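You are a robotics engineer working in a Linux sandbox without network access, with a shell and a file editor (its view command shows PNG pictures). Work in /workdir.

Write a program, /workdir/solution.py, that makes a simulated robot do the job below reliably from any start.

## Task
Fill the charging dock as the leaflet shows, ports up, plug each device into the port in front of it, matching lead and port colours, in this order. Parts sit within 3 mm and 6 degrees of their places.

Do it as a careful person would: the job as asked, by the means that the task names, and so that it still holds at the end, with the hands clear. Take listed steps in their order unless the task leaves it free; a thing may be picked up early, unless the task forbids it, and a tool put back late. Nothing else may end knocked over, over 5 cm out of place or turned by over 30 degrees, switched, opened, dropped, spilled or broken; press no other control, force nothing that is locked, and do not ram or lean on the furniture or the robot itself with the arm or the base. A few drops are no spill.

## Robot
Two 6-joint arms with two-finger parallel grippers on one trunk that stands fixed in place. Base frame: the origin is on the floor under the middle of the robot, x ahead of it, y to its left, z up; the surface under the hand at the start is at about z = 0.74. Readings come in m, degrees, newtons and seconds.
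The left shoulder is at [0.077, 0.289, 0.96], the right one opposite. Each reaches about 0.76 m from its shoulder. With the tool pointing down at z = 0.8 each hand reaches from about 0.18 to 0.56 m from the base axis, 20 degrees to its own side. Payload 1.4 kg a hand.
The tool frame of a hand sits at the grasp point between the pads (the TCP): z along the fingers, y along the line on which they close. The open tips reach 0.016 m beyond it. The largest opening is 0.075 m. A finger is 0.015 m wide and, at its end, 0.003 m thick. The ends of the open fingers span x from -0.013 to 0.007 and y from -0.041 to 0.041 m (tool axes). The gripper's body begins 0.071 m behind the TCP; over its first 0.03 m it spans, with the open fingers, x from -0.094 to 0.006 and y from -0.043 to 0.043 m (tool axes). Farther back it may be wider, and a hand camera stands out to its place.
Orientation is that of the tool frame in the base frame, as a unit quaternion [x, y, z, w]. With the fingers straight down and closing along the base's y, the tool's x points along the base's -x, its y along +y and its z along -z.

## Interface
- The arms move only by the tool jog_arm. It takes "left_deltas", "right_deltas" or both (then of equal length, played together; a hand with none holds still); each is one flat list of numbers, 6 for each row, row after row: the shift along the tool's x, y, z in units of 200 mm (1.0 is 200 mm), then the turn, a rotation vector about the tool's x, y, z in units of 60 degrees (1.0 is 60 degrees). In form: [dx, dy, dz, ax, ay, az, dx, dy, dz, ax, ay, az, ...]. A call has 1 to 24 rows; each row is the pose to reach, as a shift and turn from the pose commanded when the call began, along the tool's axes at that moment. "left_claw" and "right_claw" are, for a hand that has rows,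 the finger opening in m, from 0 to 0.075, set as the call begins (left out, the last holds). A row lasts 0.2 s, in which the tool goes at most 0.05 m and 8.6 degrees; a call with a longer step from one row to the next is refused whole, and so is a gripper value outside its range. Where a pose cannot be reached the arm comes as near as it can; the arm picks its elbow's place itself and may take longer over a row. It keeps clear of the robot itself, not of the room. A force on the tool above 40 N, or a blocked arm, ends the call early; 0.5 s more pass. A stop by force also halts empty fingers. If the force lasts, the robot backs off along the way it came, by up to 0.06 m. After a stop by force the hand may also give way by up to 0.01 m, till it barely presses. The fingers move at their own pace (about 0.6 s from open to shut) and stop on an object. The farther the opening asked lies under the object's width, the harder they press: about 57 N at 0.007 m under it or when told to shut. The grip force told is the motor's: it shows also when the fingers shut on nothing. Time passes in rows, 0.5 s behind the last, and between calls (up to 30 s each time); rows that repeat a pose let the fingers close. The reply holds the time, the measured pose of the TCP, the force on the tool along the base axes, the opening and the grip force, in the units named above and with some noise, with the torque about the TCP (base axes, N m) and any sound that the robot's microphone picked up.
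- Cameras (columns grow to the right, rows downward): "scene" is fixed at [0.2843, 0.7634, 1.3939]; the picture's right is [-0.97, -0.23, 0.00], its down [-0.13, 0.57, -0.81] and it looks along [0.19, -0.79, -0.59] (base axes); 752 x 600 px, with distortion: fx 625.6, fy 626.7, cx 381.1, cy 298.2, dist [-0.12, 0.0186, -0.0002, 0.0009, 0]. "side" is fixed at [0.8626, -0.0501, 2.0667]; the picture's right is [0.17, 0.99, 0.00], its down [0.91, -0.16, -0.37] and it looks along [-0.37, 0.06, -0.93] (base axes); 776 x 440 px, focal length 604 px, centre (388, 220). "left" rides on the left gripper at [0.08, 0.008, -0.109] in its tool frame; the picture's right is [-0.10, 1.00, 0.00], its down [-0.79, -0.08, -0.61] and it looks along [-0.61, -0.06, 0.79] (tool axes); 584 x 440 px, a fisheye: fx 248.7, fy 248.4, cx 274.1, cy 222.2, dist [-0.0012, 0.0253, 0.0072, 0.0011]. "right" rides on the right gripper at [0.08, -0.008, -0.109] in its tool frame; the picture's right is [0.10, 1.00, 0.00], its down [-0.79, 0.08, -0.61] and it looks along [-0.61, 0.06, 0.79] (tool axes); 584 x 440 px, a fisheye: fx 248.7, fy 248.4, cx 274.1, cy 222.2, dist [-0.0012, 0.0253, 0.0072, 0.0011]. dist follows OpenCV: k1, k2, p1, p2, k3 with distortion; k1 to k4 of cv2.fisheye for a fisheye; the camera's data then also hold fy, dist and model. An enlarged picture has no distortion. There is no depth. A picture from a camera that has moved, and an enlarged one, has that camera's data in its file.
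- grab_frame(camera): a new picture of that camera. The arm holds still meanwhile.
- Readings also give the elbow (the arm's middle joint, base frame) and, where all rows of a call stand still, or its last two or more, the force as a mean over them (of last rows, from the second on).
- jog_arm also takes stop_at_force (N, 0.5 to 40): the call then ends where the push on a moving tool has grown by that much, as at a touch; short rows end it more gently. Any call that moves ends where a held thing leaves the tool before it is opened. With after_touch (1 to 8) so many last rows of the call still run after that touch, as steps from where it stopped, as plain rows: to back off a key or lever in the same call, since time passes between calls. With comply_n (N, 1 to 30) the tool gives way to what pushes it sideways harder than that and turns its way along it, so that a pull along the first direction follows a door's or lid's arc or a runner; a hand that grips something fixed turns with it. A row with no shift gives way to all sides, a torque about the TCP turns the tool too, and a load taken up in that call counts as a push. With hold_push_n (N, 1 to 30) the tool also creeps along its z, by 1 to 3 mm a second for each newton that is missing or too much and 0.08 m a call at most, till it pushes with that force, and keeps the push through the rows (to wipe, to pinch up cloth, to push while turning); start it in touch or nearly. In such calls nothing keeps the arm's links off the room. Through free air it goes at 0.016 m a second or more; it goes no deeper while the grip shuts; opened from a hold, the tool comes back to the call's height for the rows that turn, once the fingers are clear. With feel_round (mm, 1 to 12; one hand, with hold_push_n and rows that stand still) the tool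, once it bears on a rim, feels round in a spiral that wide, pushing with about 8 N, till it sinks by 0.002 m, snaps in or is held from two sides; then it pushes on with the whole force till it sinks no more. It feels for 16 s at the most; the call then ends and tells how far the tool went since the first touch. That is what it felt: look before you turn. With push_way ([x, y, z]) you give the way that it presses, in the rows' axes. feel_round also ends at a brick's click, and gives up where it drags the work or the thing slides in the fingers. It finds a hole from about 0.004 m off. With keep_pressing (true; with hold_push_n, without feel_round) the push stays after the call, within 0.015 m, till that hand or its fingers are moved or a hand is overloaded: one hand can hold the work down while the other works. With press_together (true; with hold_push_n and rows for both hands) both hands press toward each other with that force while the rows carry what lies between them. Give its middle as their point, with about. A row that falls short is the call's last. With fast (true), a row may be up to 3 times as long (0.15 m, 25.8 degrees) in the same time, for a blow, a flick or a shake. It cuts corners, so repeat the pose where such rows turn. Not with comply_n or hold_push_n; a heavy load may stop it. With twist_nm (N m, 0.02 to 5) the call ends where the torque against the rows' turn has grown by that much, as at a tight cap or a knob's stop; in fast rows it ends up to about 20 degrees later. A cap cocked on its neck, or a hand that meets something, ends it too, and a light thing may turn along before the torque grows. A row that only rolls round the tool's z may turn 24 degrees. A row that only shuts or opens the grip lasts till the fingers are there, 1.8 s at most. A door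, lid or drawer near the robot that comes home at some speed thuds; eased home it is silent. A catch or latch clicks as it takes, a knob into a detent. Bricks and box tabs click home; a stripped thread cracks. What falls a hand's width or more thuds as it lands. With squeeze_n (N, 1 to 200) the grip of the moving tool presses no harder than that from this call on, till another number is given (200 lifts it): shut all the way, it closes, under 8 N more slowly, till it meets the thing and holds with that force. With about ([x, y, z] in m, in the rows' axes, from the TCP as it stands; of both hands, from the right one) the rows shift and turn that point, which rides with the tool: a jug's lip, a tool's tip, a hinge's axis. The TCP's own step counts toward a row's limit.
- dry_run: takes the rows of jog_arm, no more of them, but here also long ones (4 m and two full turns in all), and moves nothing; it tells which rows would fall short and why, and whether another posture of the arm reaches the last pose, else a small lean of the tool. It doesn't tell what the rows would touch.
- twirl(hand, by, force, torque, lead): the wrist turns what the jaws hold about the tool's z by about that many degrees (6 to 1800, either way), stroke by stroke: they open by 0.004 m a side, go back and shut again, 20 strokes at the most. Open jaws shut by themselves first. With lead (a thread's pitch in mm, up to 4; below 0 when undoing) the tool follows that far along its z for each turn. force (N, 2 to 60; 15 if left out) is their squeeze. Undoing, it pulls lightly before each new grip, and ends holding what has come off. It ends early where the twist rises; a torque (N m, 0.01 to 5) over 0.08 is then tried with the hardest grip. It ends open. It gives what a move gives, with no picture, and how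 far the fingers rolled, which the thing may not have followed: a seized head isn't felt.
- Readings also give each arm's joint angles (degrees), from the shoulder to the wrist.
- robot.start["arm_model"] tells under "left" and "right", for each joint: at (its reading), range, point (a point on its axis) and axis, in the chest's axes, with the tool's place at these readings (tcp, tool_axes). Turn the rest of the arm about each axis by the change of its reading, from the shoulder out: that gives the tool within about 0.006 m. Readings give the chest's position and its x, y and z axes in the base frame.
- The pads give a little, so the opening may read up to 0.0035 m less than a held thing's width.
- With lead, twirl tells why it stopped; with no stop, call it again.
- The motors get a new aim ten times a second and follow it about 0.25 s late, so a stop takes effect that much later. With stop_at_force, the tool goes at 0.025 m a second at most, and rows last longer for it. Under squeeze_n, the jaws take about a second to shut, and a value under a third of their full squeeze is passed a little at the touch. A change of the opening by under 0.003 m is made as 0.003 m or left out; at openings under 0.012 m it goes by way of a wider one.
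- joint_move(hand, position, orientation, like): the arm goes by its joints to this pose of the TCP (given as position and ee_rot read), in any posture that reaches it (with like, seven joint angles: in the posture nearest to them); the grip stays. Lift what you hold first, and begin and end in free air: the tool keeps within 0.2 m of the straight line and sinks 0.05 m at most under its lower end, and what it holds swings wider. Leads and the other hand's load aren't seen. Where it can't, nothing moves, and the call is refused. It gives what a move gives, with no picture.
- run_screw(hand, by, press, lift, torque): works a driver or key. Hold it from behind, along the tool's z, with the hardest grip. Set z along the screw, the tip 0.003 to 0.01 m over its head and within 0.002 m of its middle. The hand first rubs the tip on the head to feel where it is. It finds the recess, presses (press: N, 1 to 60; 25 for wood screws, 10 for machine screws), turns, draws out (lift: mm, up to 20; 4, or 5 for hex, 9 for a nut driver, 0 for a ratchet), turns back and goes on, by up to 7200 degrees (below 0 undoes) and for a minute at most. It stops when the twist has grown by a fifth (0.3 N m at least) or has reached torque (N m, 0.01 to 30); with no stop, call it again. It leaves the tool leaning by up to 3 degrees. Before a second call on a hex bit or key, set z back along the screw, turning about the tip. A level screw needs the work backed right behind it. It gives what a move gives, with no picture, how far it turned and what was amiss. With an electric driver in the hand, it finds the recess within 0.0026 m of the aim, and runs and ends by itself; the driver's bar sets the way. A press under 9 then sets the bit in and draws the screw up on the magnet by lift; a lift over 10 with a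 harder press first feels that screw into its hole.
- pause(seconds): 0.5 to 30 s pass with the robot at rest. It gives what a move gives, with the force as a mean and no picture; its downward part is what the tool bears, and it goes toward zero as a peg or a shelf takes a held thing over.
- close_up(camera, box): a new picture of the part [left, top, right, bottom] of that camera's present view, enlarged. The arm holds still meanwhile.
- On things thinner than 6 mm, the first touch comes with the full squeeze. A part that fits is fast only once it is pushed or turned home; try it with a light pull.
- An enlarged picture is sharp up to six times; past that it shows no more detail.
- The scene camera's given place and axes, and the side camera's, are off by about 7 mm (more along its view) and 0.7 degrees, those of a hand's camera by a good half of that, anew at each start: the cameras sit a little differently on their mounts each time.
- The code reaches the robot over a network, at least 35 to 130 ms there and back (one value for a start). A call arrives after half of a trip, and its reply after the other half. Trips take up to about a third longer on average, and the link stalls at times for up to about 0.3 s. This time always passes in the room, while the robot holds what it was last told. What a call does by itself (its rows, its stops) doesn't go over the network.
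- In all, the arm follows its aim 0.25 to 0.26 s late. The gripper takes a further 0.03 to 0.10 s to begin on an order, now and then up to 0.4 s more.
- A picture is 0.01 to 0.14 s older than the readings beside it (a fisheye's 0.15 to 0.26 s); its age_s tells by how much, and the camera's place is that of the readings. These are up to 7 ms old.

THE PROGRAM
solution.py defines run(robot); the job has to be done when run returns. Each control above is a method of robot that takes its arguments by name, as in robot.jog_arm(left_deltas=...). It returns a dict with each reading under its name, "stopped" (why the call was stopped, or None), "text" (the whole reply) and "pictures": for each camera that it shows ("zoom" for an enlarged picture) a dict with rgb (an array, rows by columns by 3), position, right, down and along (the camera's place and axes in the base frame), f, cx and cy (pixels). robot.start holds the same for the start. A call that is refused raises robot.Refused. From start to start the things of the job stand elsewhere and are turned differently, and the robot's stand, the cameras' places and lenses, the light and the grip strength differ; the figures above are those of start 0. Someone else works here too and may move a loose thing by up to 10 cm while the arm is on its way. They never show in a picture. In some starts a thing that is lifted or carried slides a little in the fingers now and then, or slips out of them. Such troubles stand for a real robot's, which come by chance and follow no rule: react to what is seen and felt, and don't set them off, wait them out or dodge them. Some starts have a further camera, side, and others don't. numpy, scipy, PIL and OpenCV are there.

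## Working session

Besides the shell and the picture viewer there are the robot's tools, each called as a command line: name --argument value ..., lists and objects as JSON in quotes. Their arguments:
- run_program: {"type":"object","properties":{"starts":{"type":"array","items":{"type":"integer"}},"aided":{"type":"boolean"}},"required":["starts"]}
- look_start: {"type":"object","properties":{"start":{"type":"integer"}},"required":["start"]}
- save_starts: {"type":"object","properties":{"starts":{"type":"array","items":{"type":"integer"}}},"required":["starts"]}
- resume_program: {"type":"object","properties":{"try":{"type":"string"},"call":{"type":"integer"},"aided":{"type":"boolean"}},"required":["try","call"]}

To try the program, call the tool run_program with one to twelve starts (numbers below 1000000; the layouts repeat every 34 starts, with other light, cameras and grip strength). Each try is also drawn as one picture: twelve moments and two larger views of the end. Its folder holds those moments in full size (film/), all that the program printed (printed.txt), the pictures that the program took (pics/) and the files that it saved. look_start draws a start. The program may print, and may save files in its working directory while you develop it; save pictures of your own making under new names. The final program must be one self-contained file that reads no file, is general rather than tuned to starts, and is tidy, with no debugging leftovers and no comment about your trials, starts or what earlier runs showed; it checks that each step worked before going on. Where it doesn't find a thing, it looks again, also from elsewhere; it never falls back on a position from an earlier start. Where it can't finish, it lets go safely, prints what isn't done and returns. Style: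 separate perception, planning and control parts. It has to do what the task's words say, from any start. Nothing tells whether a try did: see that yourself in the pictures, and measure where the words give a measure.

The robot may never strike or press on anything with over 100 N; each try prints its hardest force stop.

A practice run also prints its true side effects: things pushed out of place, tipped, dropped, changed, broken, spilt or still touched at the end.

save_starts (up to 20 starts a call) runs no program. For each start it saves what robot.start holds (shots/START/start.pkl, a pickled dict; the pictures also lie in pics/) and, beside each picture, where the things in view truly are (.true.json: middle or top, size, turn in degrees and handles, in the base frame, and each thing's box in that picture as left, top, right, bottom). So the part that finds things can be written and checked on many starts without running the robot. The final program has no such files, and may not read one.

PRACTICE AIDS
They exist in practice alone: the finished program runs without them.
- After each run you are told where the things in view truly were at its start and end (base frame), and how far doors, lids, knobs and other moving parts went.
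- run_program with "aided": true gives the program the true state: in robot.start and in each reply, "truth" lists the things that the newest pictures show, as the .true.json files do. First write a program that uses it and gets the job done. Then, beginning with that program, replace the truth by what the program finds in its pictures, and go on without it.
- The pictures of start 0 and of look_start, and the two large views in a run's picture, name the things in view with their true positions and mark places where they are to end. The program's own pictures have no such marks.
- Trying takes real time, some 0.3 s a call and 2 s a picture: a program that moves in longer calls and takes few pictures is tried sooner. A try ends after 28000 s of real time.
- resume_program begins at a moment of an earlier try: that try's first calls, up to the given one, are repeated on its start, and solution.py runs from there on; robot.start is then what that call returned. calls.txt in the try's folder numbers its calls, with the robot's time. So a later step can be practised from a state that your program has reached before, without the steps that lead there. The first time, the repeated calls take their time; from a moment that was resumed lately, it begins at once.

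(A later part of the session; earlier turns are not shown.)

View /workdir/pics/a.png

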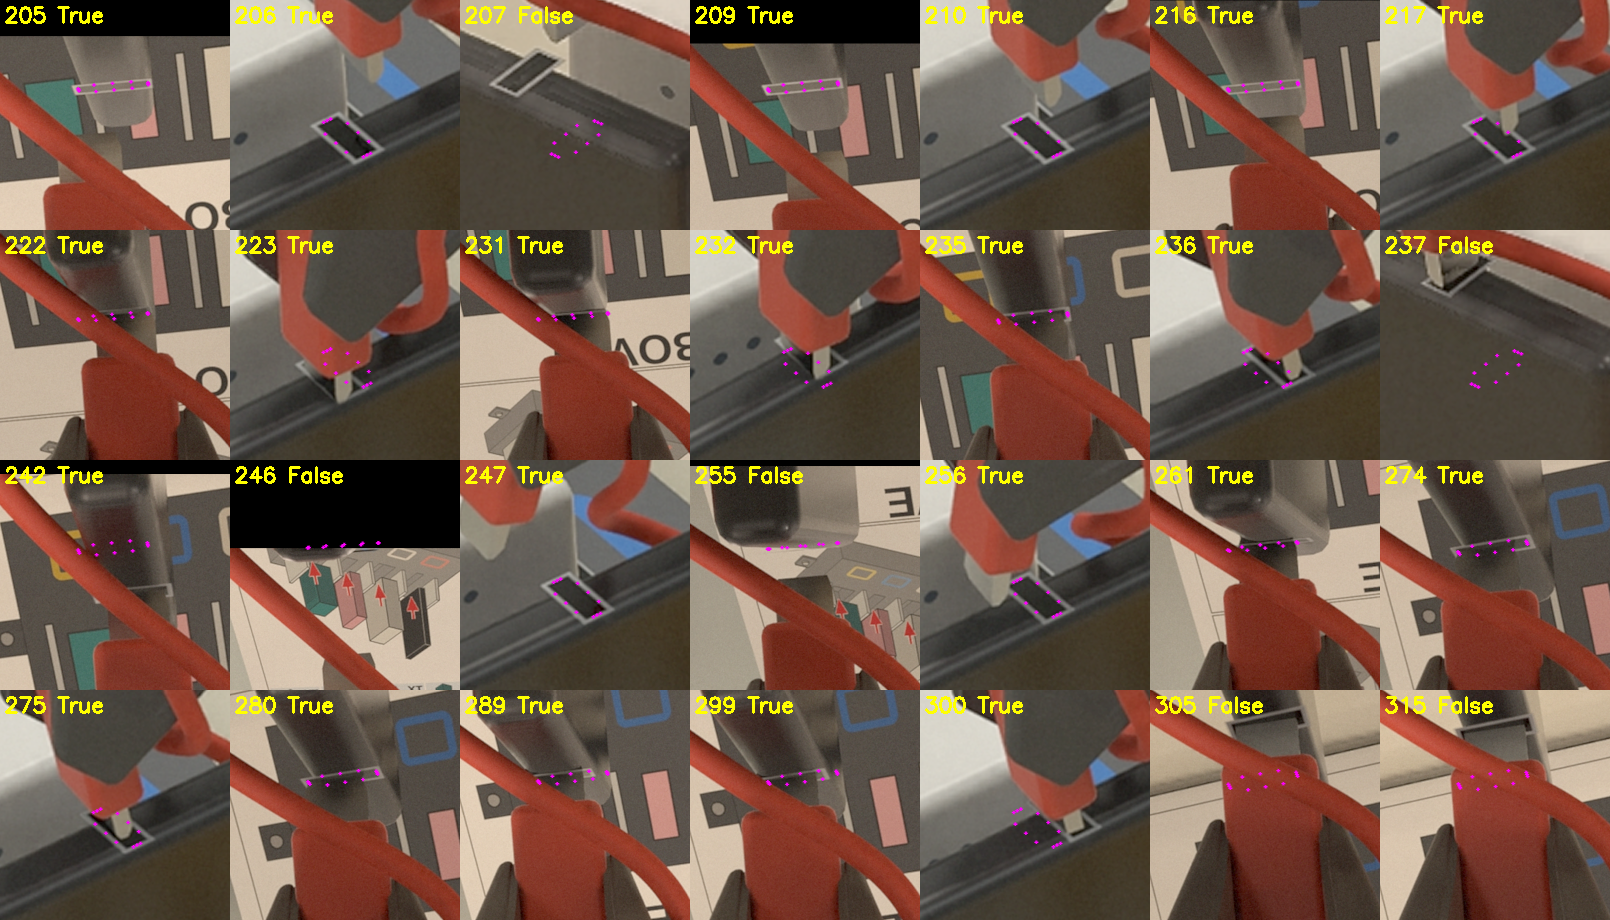

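```bash
cd /workdir && wc -l src/*.py exp/log.py && cat src/00_head.py src/10_parts.py src/20_view.py
```

```text
   173 src/00_head.py
   135 src/10_parts.py
   297 src/20_view.py
    55 src/30_dock.py
    15 src/32_fingers.py
   134 src/34_search.py
    88 src/36_fit.py
    58 src/38_leads.py
   204 src/40_scene.py
    80 src/50_kin.py
    88 src/52_calib.py
   129 src/54_plan.py
   124 src/56_grip.py
    94 src/58_places.py
   155 src/70_arm.py
   357 src/72_eyes.py
   288 src/80_hands.py
   218 src/90_job.py
    88 exp/log.py
  2780 total
"""Fill the charging dock as its leaflet shows and plug every device in."""
import contextlib
from dataclasses import dataclass, replace
import itertools

import cv2
import numpy as np
from scipy import ndimage
from scipy.sparse.csgraph import dijkstra
from scipy.spatial import ConvexHull
from scipy.spatial.transform import Rotation

MM = 0.001
TABLE_Z = 0.74
X, Y, Z = np.eye(3)


class Setback(Exception):
    """A step did not go as planned; the job takes stock and tries again."""


# ======================================================================
# Geometry. A frame is a 4 x 4 matrix; most helpers also take stacks of them.
# ======================================================================

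def unit(v):
    v = np.asarray(v, float)
    return v / np.maximum(np.linalg.norm(v, axis=-1, keepdims=True), 1e-12)


def dot(a, b):
    return np.sum(a * b, axis=-1)


def cross_matrix(vector):
    return np.cross(np.eye(3), np.asarray(vector, float)[..., None, :])


def spin(vector):
    """Rotation matrix of a rotation vector in radians."""
    angle, cross = np.linalg.norm(vector, axis=-1)[..., None, None] / np.pi, cross_matrix(vector)
    return np.eye(3) + np.sinc(angle) * cross + 0.5 * np.sinc(angle / 2) ** 2 * cross @ cross


def turn(axis, degrees):
    return spin(np.radians(degrees)[..., None] * np.asarray(axis, float))


def pose(position=(0, 0, 0), rotation=np.eye(3)):
    frame = np.zeros(np.broadcast_shapes(np.shape(position)[:-1], np.shape(rotation)[:-2]) + (4, 4))
    frame[..., :3, :3], frame[..., :3, 3], frame[..., 3, 3] = rotation, position, 1
    return frame


def inverse(frame):
    return np.linalg.inv(frame)


def apply(frame, points):
    """Points carried by one frame; a stack of frames gives a stack of point sets."""
    shift = frame[:3, 3] if frame.ndim == 2 else frame[..., None, :3, 3]
    return np.asarray(points, float) @ frame[..., :3, :3].swapaxes(-1, -2) + shift


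def shifted(frame, shift):
    """The frame moved along the axes that it is given in."""
    return pose(frame[..., :3, 3] + shift, frame[..., :3, :3])


def nudged(frame, step):
    """The frame shifted and turned about its own axes by a 6-vector."""
    return frame @ pose(step[..., :3], spin(step[..., 3:]))


def gap(frame, other):
    """The 6-vector that nudges one frame onto the other."""
    relative = inverse(frame) @ other
    return np.concatenate([relative[..., :3, 3], Rotation.from_matrix(relative[..., :3, :3]).as_rotvec()], -1)


def apart(frame, other):
    """Distance in metres and angle in degrees between two frames."""
    step = gap(frame, other)
    return np.linalg.norm(step[..., :3], axis=-1), np.degrees(np.linalg.norm(step[..., 3:], axis=-1))


def adjoint(frame):
    """Carries a 6-vector from a frame's own axes to the axes that the frame is given in."""
    rotation = frame[:3, :3]
    return np.block([[rotation, cross_matrix(frame[:3, 3]) @ rotation], [np.zeros((3, 3)), rotation]])


def line(start, goal, step=10 * MM, degrees=4.0):
    """Frames on the straight way from one frame to another, without the first."""
    distance, angle = apart(start, goal)
    count = int(max(distance / step, angle / degrees)) + 1
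    return nudged(start, np.arange(1, count + 1)[:, None] / count * gap(start, goal))


def flat_pose(x, y, z, yaw):
    return pose((x, y, z), turn(Z, yaw))


def yaw_of(frame):
    return heading(frame[:3, 0])


def heading(vector):
    return np.degrees(np.arctan2(vector[..., 1], vector[..., 0]))


def wrap(degrees, period=360.0):
    return (degrees + period / 2) % period - period / 2


def spreads(shift_mm, turn_degrees):
    """Standard deviations of a 6-vector."""
    return np.r_[np.broadcast_to(shift_mm, 3) * MM, np.radians(np.broadcast_to(turn_degrees, 3))]


def lattice(xs, ys, zs):
    return np.array(list(itertools.product(xs, ys, zs)), float)


CUBE = lattice(*[(-0.5, 0.5)] * 3)


class Solid:
    """A convex body, given by its corners and the planes of its faces."""

    def __init__(self, corners, normals, offsets):
        self.corners, self.normals, self.offsets = corners, normals, offsets

    @staticmethod
    def box(frame, size):
        size = np.asarray(size, float)
        return Solid(CUBE * size, np.vstack([np.eye(3), -np.eye(3)]), np.tile(size / 2, 2)).placed(frame)

    @staticmethod
    def rod(start, end, width):
        along = unit(end - start)
        across = unit(np.cross(along, np.eye(3)[np.abs(along).argmin()]))
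        frame = pose((start + end) / 2, np.c_[across, np.cross(along, across), along])
        return Solid.box(frame, (width, width, np.linalg.norm(end - start) + width))

    @staticmethod
    def hull(corners):
        planes = np.unique(ConvexHull(corners).equations.round(6), axis=0)
        return Solid(corners, planes[:, :3], -planes[:, 3])

    def placed(self, frame):
        normals = self.normals @ frame[:3, :3].T
        return Solid(apply(frame, self.corners), normals, self.offsets + normals @ frame[:3, 3])

    def distance(self, points):
        """How far points lie outside a box; below zero inside."""
        heights = points @ self.normals.T - self.offsets
        return np.linalg.norm(np.maximum(heights, 0), axis=-1) + np.minimum(heights.max(-1), 0)

    def entry(self, eye, points, margin=0.0):
        """At what share of the way from the eye to each point the body, grown by a margin, begins."""
        height = eye @ self.normals.T - self.offsets - margin
        rate = (points - eye) @ self.normals.T
        crossing = -height / np.where(np.abs(rate) < 1e-12, 1e-12, rate)
        enter = np.maximum(np.where(rate < 0, crossing, 0).max(-1), 0)
        return np.where(enter < np.where(rate >= 0, crossing, np.inf).min(-1), enter, np.inf)


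def in_sight(eye, points, solids, margin=MM):
    seen = np.ones(points.shape[:-1], bool)
    for solid in solids:
        seen &= solid.entry(eye, points, margin) >= 1
    return seen

# ======================================================================
# The parts, by their own measures
# ======================================================================
# Dock frame: origin in the middle of the top face, x from the ports to the pockets,
# y toward the red port, z up.

DOCK_SIZE = np.array([140, 260, 36]) * MM
DOCK_SOLIDS = [Solid.box(pose(-DOCK_SIZE[2] / 2 * Z), DOCK_SIZE), Solid.box(pose((0, 0, -0.032)), (0.026, 0.306, 0.008))]
ROW_X = 27 * MM
PORT_X = -43 * MM
SLOT_Y = np.array([112, 56, 0, -56, -112]) * MM
BAY_Y = np.array([84, 28, -28, -84]) * MM
SLOT_SIZE = np.array([56.7, 5.7]) * MM
POCKET_SIZES = np.array([[60.2, 11.3], [59.2, 27.2], [47.2, 18.2], [41.2, 33.2]]) * MM
SLOT_DEPTH, POCKET_DEPTH = 16 * MM, 22 * MM
COLOURS = ("red", "white", "blue", "yellow")
RING_SIZE = np.array([30, 36, 1]) * MM
SOCKET_RIM, SOCKET_HOLE = np.array([(5.2, 11.0), (3.8, 9.7)]) * MM
CORD_RADIUS, LEAD_LENGTH = 1.75 * MM, 0.38


@dataclass
class Tint:
    """A colour as multiples of the table's red, green and blue, and how far its logarithms stray."""
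    ratios: tuple
    hue_spread: float = 0.22
    shade_spread: float = 0.45


TINTS = {
    "table": Tint((1.0, 1.0, 1.0), 0.025), "dock": Tint((0.43, 0.47, 0.58)), "hole": Tint((0.15, 0.16, 0.2)),
    "red": Tint((1.0, 0.38, 0.35), 0.25), "white": Tint((0.98, 1.005, 1.07), 0.033, 0.4),
    "blue": Tint((0.3, 0.62, 1.25), 0.3), "yellow": Tint((1.15, 1.0, 0.38), 0.25),
    "teal": Tint((0.25, 0.5, 0.55), 0.2), "pink": Tint((0.86, 0.64, 0.72), 0.08),
    "grey": Tint((0.66, 0.675, 0.725), 0.04), "black": Tint((0.17, 0.17, 0.17), 0.3, 0.7),
    "wood": Tint((0.84, 0.71, 0.55), 0.06), "finger": Tint((0.3, 0.3, 0.33)),
}


@dataclass
class Block:
    """A box with rounded edges."""
    centre: np.ndarray
    size: np.ndarray
    rounding: float
    tint: str

    @staticmethod
    def upright(x, y, low, high, rounding, tint):
        """A block on the z axis; measures in millimetres."""
        return Block(np.array([0, 0, low + high]) / 2 * MM, np.array([x, y, high - low]) * MM, rounding * MM, tint)

    def solid(self):
        return Solid.box(pose(self.centre), self.size)


@dataclass(eq=False)
class Shape:
    """A loose part. Its frame sits at the end that goes in first, with the dock's axes when it is in place."""
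    name: str
    blocks: list
    has_port: bool = False

    @property
    def body(self):
        return self.blocks[0]

    @property
    def size(self):
        return np.r_[self.body.size[:2], self.body.centre[2] + self.body.size[2] / 2]

    @property
    def is_plug(self):
        return len(self.blocks) > 1

    @property
    def tip(self):
        """The length of a plug's metal end."""
        return self.blocks[1].size[2]

    @property
    def marks(self):
        """Points that tell a plug's ends apart, each with 1 where the lead's colour shows and 0 where not."""
        if not self.is_plug:
            return np.zeros((0, 4))
        behind = [(0, 0, self.size[2] + z * MM, 1) for z in (2.5, 6, 9.5)]
        return np.array(behind + [(0, 0, z * MM, 0) for z in (-4, -2, 3)])

    def solid(self, frame):
        return Solid.box(frame @ pose(self.size[2] / 2 * Z), self.size)

    def skin(self):
        """Points all over the part's edges and faces."""
        points = lattice(*(np.linspace(-0.5, 0.5, int(extent / (9 * MM)) + 2) for extent in self.size))
        return (points[np.abs(points).max(1) == 0.5] + 0.5 * Z) * self.size


DIVIDER = Shape("divider", [Block.upright(55.5, 4.5, 0, 60, 1.3, "grey")])
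RACK = Shape("rack", [Block.upright(80, 219, 0, 20.5, 0.3, "wood")])
RACK_SLOTS = pose(lattice([0], np.arange(-88, 93, 36), [5]) * MM)
DEVICES = (
    Shape("phone", [Block.upright(59, 10, 0, 124, 2, "black")], True),
    Shape("big battery pack", [Block.upright(58, 26, 0, 104, 2.5, "white")], True),
    Shape("slim battery pack", [Block.upright(46, 17, 0, 92, 2, "pink")], True),
    Shape("speaker", [Block.upright(40, 32, 0, 80, 2.5, "teal")], True),
)
WIDE_PLUGS = tuple(Shape(f"wide {colour} plug", [Block.upright(9, 16.8, 8.7, 34.4, 1.6, colour),
                                                 Block.upright(4.5, 12, 0, 8.7, 0.4, "")]) for colour in COLOURS)
NARROW_PLUGS = tuple(Shape(f"narrow {colour} plug", [Block.upright(7.5, 12.9, 6.5, 32.2, 1.3, colour),
                                                     Block.upright(2.7, 8.4, 0, 6.5, 0.4, "")]) for colour in COLOURS)


# The gripper, in the tool frame: a finger's reach toward -x and its thickness at each z, in millimetres.
FINGER_Z, FINGER_BACK, FINGER_THICKNESS = (-71, -62, -12, 15.5), (-94, -85, -31, -5), (28, 28, 7.7, 3)
FINGER_FRONT = 6
WIDE_OPEN = 0.075
PALM = Solid.box(pose((-0.044, 0, -0.086)), (0.1, 0.1, 0.03))
WRIST_SOLIDS = [Solid.box(pose((-0.044, 0, -0.16)), (0.075, 0.075, 0.13)),
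                Solid.box(pose((0.05, 0, -0.118)), (0.11, 0.04, 0.035))]
ROBOT_STAND = [Solid.box(pose((0.05, y, 0.87)), (0.11, 0.11, 0.26)) for y in (-0.3, 0.3)]
ROBOT_STAND.append(Solid.box(pose((-0.02, 0, 0.8)), (0.37, 0.9, 0.2)))


def finger_section(z, opening, across=2):
    """Points around both fingers at one depth."""
    xs = np.linspace(np.interp(z, FINGER_Z, FINGER_BACK), FINGER_FRONT, across)
    points = lattice(xs, (0, np.interp(z, FINGER_Z, FINGER_THICKNESS)), [z]) * MM + opening / 2 * Y
    return points, points * (1, -1, 1)


def gripper_solids(opening):
    sections = [finger_section(z, opening) for z in FINGER_Z]
    return [PALM] + [Solid.hull(np.vstack([section[side] for section in chosen]))
                     for side in (0, 1) for chosen in (sections[:3], sections[2:])]

# ======================================================================
# Perception: pictures and edge fitting
# ======================================================================

class View:
    """A picture with its lens, and the camera's pose in the base frame."""

    def __init__(self, picture, table=None):
        self.rgb = picture["rgb"]
        self.height, self.width = self.rgb.shape[:2]
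        self.focal = np.array([picture["f"], picture.get("fy", picture["f"])], float)
        self.centre = np.array([picture["cx"], picture["cy"]], float)
        self.lens = picture.get("model")
        self.dist = np.array(picture.get("dist", []), float)
        axes = np.array([picture["right"], picture["down"], picture["along"]], float).T
        self.told = pose(picture["position"], Rotation.from_matrix(axes).as_matrix())
        self.frame = self.told
        self.blockers = []
        self.image = cv2.GaussianBlur(self.rgb.astype(np.float32), (0, 0), 0.7)
        self.table = self.table_colour() if table is None else table
        colours = self.image[::5, ::5].reshape(-1, 3)
        for _ in range(2):
            bare = likeness(colours / self.table, "table") > 0.5
            if bare.mean() > 0.12:
                self.table = np.median(colours[bare], axis=0)

    @property
    def eye(self):
        return self.frame[:3, 3]

    def pixels(self, points):
        """Pixels of points that are given in the camera's own axes."""
        points = np.asarray(points, float)
        side, depth = points[..., :2], points[..., 2:]
        if self.lens == "fisheye":
            radius = np.maximum(np.linalg.norm(side, axis=-1, keepdims=True), 1e-9)
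            angle = np.arctan2(radius, depth)
            flat = side / radius * angle * np.polyval(np.r_[self.dist[::-1], 1], angle ** 2)
            return np.where(angle < 1.13, flat * self.focal + self.centre, -1e4)
        flat = side / np.maximum(depth, 1e-4)
        if self.lens:
            k1, k2, p1, p2, k3 = self.dist
            x, y = flat[..., 0], flat[..., 1]
            r2 = np.minimum(x * x + y * y, 1.5)
            gain = 1 + r2 * (k1 + r2 * (k2 + r2 * k3))
            flat = np.stack([x * gain + 2 * p1 * x * y + p2 * (r2 + 2 * x * x),
                             y * gain + p1 * (r2 + 2 * y * y) + 2 * p2 * x * y], -1)
        return np.clip(flat * self.focal + self.centre, -1e4, 1e4)

    def project(self, points):
        return self.pixels(apply(inverse(self.frame), points))

    def rays(self, pixels):
        """Unit directions, in the base frame, of the lines of sight through pixels."""
        pixels = np.asarray(pixels, float).reshape(-1, 1, 2)
        matrix = np.array([[self.focal[0], 0, self.centre[0]], [0, self.focal[1], self.centre[1]], [0, 0, 1]])
        if self.lens == "fisheye":
            flat = cv2.fisheye.undistortPoints(pixels, matrix, self.dist)
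        else:
            flat = cv2.undistortPoints(pixels, matrix, self.dist if self.lens else None)
        flat = flat.reshape(-1, 2)
        return unit(np.c_[flat, np.ones(len(flat))]) @ self.frame[:3, :3].T

    def on_level(self, pixels, z):
        rays = self.rays(pixels)
        return self.eye + rays * ((z - self.eye[2]) / np.minimum(rays[:, 2], -1e-3))[:, None]

    def shows(self, pixels, margin=2):
        u, v = pixels[..., 0], pixels[..., 1]
        return (u >= margin) & (v >= margin) & (u < self.width - 1 - margin) & (v < self.height - 1 - margin)

    def sees(self, points, others=()):
        """Whether points are in the picture, and hidden neither by the robot nor by other solids."""
        return (self.shows(self.project(points)) & in_sight(self.eye, points, self.blockers)
                & in_sight(self.eye, points, others, -0.3 * MM))

    def box_around(self, points, margin):
        """The part of the picture that holds some points, no smaller than enlarging is worth."""
        pixels = self.project(points)
        pixels = pixels[pixels[:, 0] > -1e3]
        if not len(pixels):
            raise Setback("the camera looks the wrong way")
        size = np.array([self.width, self.height]) - 1
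        low, high = np.clip(pixels.min(0) - margin, 0, size), np.clip(pixels.max(0) + margin, 0, size)
        half = np.maximum((high - low) / 2, 42)
        middle = np.clip((low + high) / 2, half, size - half)
        return [int(value) for value in np.r_[middle - half, middle + half]]

    def sample(self, pixels, layer=None):
        """Values of the picture, or of a layer of the same size, between pixels."""
        layer = self.image if layer is None else layer
        flat = pixels.reshape(-1, 2).astype(np.float32)
        padded = np.resize(flat, (len(flat) // 256 + 1, 256, 2))
        values = cv2.remap(layer, padded[..., 0], padded[..., 1], cv2.INTER_LINEAR)
        values = values.reshape((-1,) + layer.shape[2:])[:len(flat)]
        return values.reshape(pixels.shape[:-1] + layer.shape[2:])

    def table_colour(self):
        """The commonest light colour among the pixels that look at the work area."""
        pixels = self.project(level_grid((0.2, 0.7), (-0.55, 0.5), TABLE_Z, 0.006))
        colours = self.sample(pixels[self.shows(pixels)])
        if len(colours) < 30:
            colours = self.image[::6, ::6].reshape(-1, 3)
        light = colours[colours[:, 1] > 0.6 * np.percentile(colours[:, 1], 90)]
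        return np.maximum(np.median(light, axis=0), 1.0)


def level_grid(xs, ys, z, step):
    x, y = np.meshgrid(np.arange(*xs, step), np.arange(*ys, step), indexing="ij")
    return np.stack([x, y, np.full_like(x, z)], -1)


def likeness(ratios, name):
    """How much colours, as multiples of the table's, resemble a tint under some shading."""
    tint = TINTS[name]
    logs = np.log(np.maximum(ratios, 0.02) / tint.ratios)
    shade = logs.mean(-1)
    hue = np.sum((logs - shade[..., None]) ** 2, -1)
    return np.exp(-0.5 * (hue / tint.hue_spread ** 2 + (shade / tint.shade_spread) ** 2))


@dataclass
class Edges:
    """Points on edges, each with the edge's direction and a direction across it.

    `contrast` is the change of colour to expect when crossing that way, zero if unknown.
    `inside` then names the tint that is left behind, if that is known. `inward` limits the
    search on that side, where another edge runs close by.
    """
    points: np.ndarray
    along: np.ndarray
    across: np.ndarray
    contrast: np.ndarray
    inside: np.ndarray
    inward: np.ndarray

    @staticmethod
    def line(start, end, across, inside="", outside="", step=2 * MM, inward=np.inf):
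        start, end = np.asarray(start, float), np.asarray(end, float)
        count = max(3, int(np.linalg.norm(end - start) / step))
        points = start + (np.arange(count)[:, None] + 0.5) / count * (end - start)
        contrast = np.subtract(TINTS[outside].ratios, TINTS[inside].ratios) if outside else np.zeros(3)
        directions = (np.tile(unit(v), (count, 1)) for v in (end - start, across, contrast))
        return Edges(points, *directions, np.full(count, "" if outside else inside, "U12"), np.full(count, inward))

    @staticmethod
    def rectangle(centre, size, inside="", outside="", corner=MM, step=2 * MM):
        """The outline of a level rectangle, short of its corners."""
        sides = []
        for (out, run), sign in itertools.product(((0, 1), (1, 0)), (-1, 1)):
            middle = np.asarray(centre, float) + sign * size[out] / 2 * np.eye(3)[out]
            half = (size[run] / 2 - corner) * np.eye(3)[run]
            sides.append(Edges.line(middle - half, middle + half, sign * np.eye(3)[out], inside, outside, step))
        return Edges.join(sides)

    @staticmethod
    def join(parts):
        return Edges(*(np.concatenate(column) for column in zip(*(vars(part).values() for part in parts))))

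    def placed(self, frame):
        rotation = frame[:3, :3].T
        return replace(self, points=apply(frame, self.points), along=self.along @ rotation, across=self.across @ rotation)

    def __getitem__(self, chosen):
        return Edges(*(column[chosen] for column in vars(self).values()))


@dataclass
class Matches:
    """Where the edges of a model were found in one view."""
    view: View
    points: np.ndarray
    pixels: np.ndarray
    normals: np.ndarray
    weights: np.ndarray
    sought: int

    def errors(self, frame):
        return np.sum((self.view.project(apply(frame, self.points)) - self.pixels) * self.normals, -1)


def match_edges(view, edges, frame, reach, faintest=2.0):
    """Looks across each edge of a model, up to `reach` metres either way, for a colour step."""
    to_camera = inverse(view.frame) @ frame
    points = apply(to_camera, edges.points)
    pixels = view.pixels(points)
    tangents = unit(view.pixels(apply(to_camera, edges.points + 0.2 * MM * edges.along)) - pixels)
    normals = tangents[:, ::-1] * [1, -1]
    outward = np.sum((view.pixels(apply(to_camera, edges.points + 0.2 * MM * edges.across)) - pixels) * normals, -1)
    normals = normals * np.where(outward < 0, -1, 1)[:, None]
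    shown = view.shows(pixels, 4) & (points[:, 2] > 0.02) & in_sight(view.eye, apply(frame, edges.points), view.blockers)
    if not shown.any():
        return Matches(view, edges.points[shown], pixels[shown], normals[shown], np.zeros(0), 0)
    edges, pixels, tangents, normals = edges[shown], pixels[shown], tangents[shown], normals[shown]
    scale = view.focal[0] / np.median(np.linalg.norm(points[shown], axis=1))
    span = float(np.clip(reach * scale, 2.0, 70))
    offsets = np.arange(-np.ceil(span) - 1.5, np.ceil(span) + 1.6, 0.5)
    spots = pixels[:, None] + offsets[:, None] * normals[:, None]
    profile = sum(view.sample(spots + k * tangents[:, None]) for k in (-1.5, 0, 1.5)) / 3
    slope = profile[:, 2:] - profile[:, :-2]
    known = np.any(edges.contrast != 0, axis=1)
    strength = np.where(known[:, None], np.einsum("nkc,nc->nk", slope, edges.contrast),
                        np.linalg.norm(slope, axis=-1))
    strength = strength * (view.shows(spots[:, 2:], 2) & view.shows(spots[:, :-2], 2))
    before, middle, after = strength[:, :-2], strength[:, 1:-1], strength[:, 2:]
    offsets = offsets[2:-2]
    peaks = (middle >= before) & (middle > after) & (middle > faintest) & (offsets > -1.5 - scale * edges.inward[:, None])
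    merit = peaks * np.sqrt(np.maximum(middle, 0)) * np.exp(-0.5 * (offsets / (0.8 * span)) ** 2)
    for name in set(edges.inside) - {""}:
        own = edges.inside == name
        like = np.pad(likeness(profile[own] / view.table, name), ((0, 0), (3, 3)), "edge")
        merit[own] *= 0.1 + like[:, :-10] * (1 - 0.7 * like[:, 10:])
    rows, best = np.arange(len(merit)), merit.argmax(1)
    found = merit[rows, best] > 0
    before, middle, after = before[rows, best], middle[rows, best], after[rows, best]
    offset = offsets[best] + 0.25 * (before - after) / np.minimum(before - 2 * middle + after, -1e-6)
    weights = np.clip(middle / 8.0, 0.2, 1.0)
    return Matches(view, edges.points[found], (pixels + offset[:, None] * normals)[found],
                   normals[found], weights[found], len(found))


@dataclass
class Fit:
    """A fitted pose, the information on its nudges, and how well the edges bear it out."""
    frame: np.ndarray
    information: np.ndarray
    support: float
    count: int

    def spread(self):
        """Largest standard deviation of the position, in metres."""
        covariance = np.linalg.inv(self.information + 1e-3 * np.eye(6))
        return float(np.sqrt(np.linalg.eigvalsh(covariance[:3, :3])[-1]))


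def fit_pose(views, model, guess, prior, reaches, start=None, edge_noise=1.8):
    """Moves a model from its guessed pose onto the edges of the views.

    `model(view, frame)` gives the edges to expect, `prior` the standard deviations of the
    guess along its own axes, `reaches` the search width of each round in metres.
    """
    frame = guess if start is None else start
    steps = np.diag([1e-5] * 3 + [1e-4] * 3)
    stiffness = np.diag(1 / np.asarray(prior) ** 2)
    for reach in reaches:
        found = [match_edges(view, model(view, frame), frame, reach) for view in views]
        weights = np.concatenate([m.weights for m in found])
        if len(weights) < 8:
            return Fit(frame, np.zeros((6, 6)), 0.0, 0)
        widths = np.concatenate([np.full(len(m.weights), reach * m.view.focal[0] / np.linalg.norm(
            m.view.eye - frame[:3, 3])) for m in found])
        for share in (0.6, 0.35, 0.2, 0.12):
            errors = np.concatenate([m.errors(frame) for m in found])
            slopes = np.stack([(np.concatenate([m.errors(nudged(frame, s)) for m in found]) - errors) / s.sum()
                               for s in steps], 1)
            trust = weights / (1 + (errors / np.maximum(share * widths, 0.7)) ** 2) ** 2 / edge_noise ** 2
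            information = slopes.T @ (slopes * trust[:, None])
            pull = stiffness @ gap(frame, guess) - slopes.T @ (trust * errors)
            frame = nudged(frame, np.linalg.solve(information + stiffness, pull))
    close = np.abs(np.concatenate([m.errors(frame) for m in found])) < np.maximum(0.15 * widths, 1.0)
    return Fit(frame, information, close.sum() / sum(m.sought for m in found), int(close.sum()))



def outline(block, eye):
    """The silhouette of a block with rounded edges, for an eye given in the block's part frame."""
    inner, sides = block.size / 2 - block.rounding, []
    for run, signs in itertools.product(range(3), itertools.product((-1, 1), repeat=2)):
        along, corner = np.eye(3)[run], np.roll(np.r_[0, signs], run)
        middle = block.centre + corner * inner
        across = unit(np.cross(along, eye - middle))
        across = across * np.sign(across @ corner)
        if np.all(across * corner >= 0):
            face = np.sum(block.size * np.abs(across) * ((eye - middle) * corner < 0))
            middle, half = middle + block.rounding * across, inner[run] - 0.3 * MM
            sides.append(Edges.line(middle - half * along, middle + half * along, across, block.tint,
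                                    step=max(half / 8, 0.2 * MM), inward=face / 2))
    return Edges.join(sides)


def socket_edges(shape):
    return Edges.rectangle(shape.size[2] * Z, SOCKET_RIM, corner=0.7 * MM, step=MM)


def shape_edges(shape, view, frame, others=()):
    """The edges of a part that a view should show, with other solids standing around."""
    eye = apply(inverse(frame), view.eye)
    parts = []
    for block in shape.blocks:
        edges = outline(block, eye)
        rest = [other.solid() for other in shape.blocks if other is not block]
        parts.append(edges[in_sight(eye, edges.points, rest, 0.0)])
    if shape.has_port and eye[2] > shape.size[2] + 10 * MM:
        parts.append(socket_edges(shape))
    edges = Edges.join(parts)
    return edges[in_sight(view.eye, apply(frame, edges.points), others, -0.5 * MM)]
```

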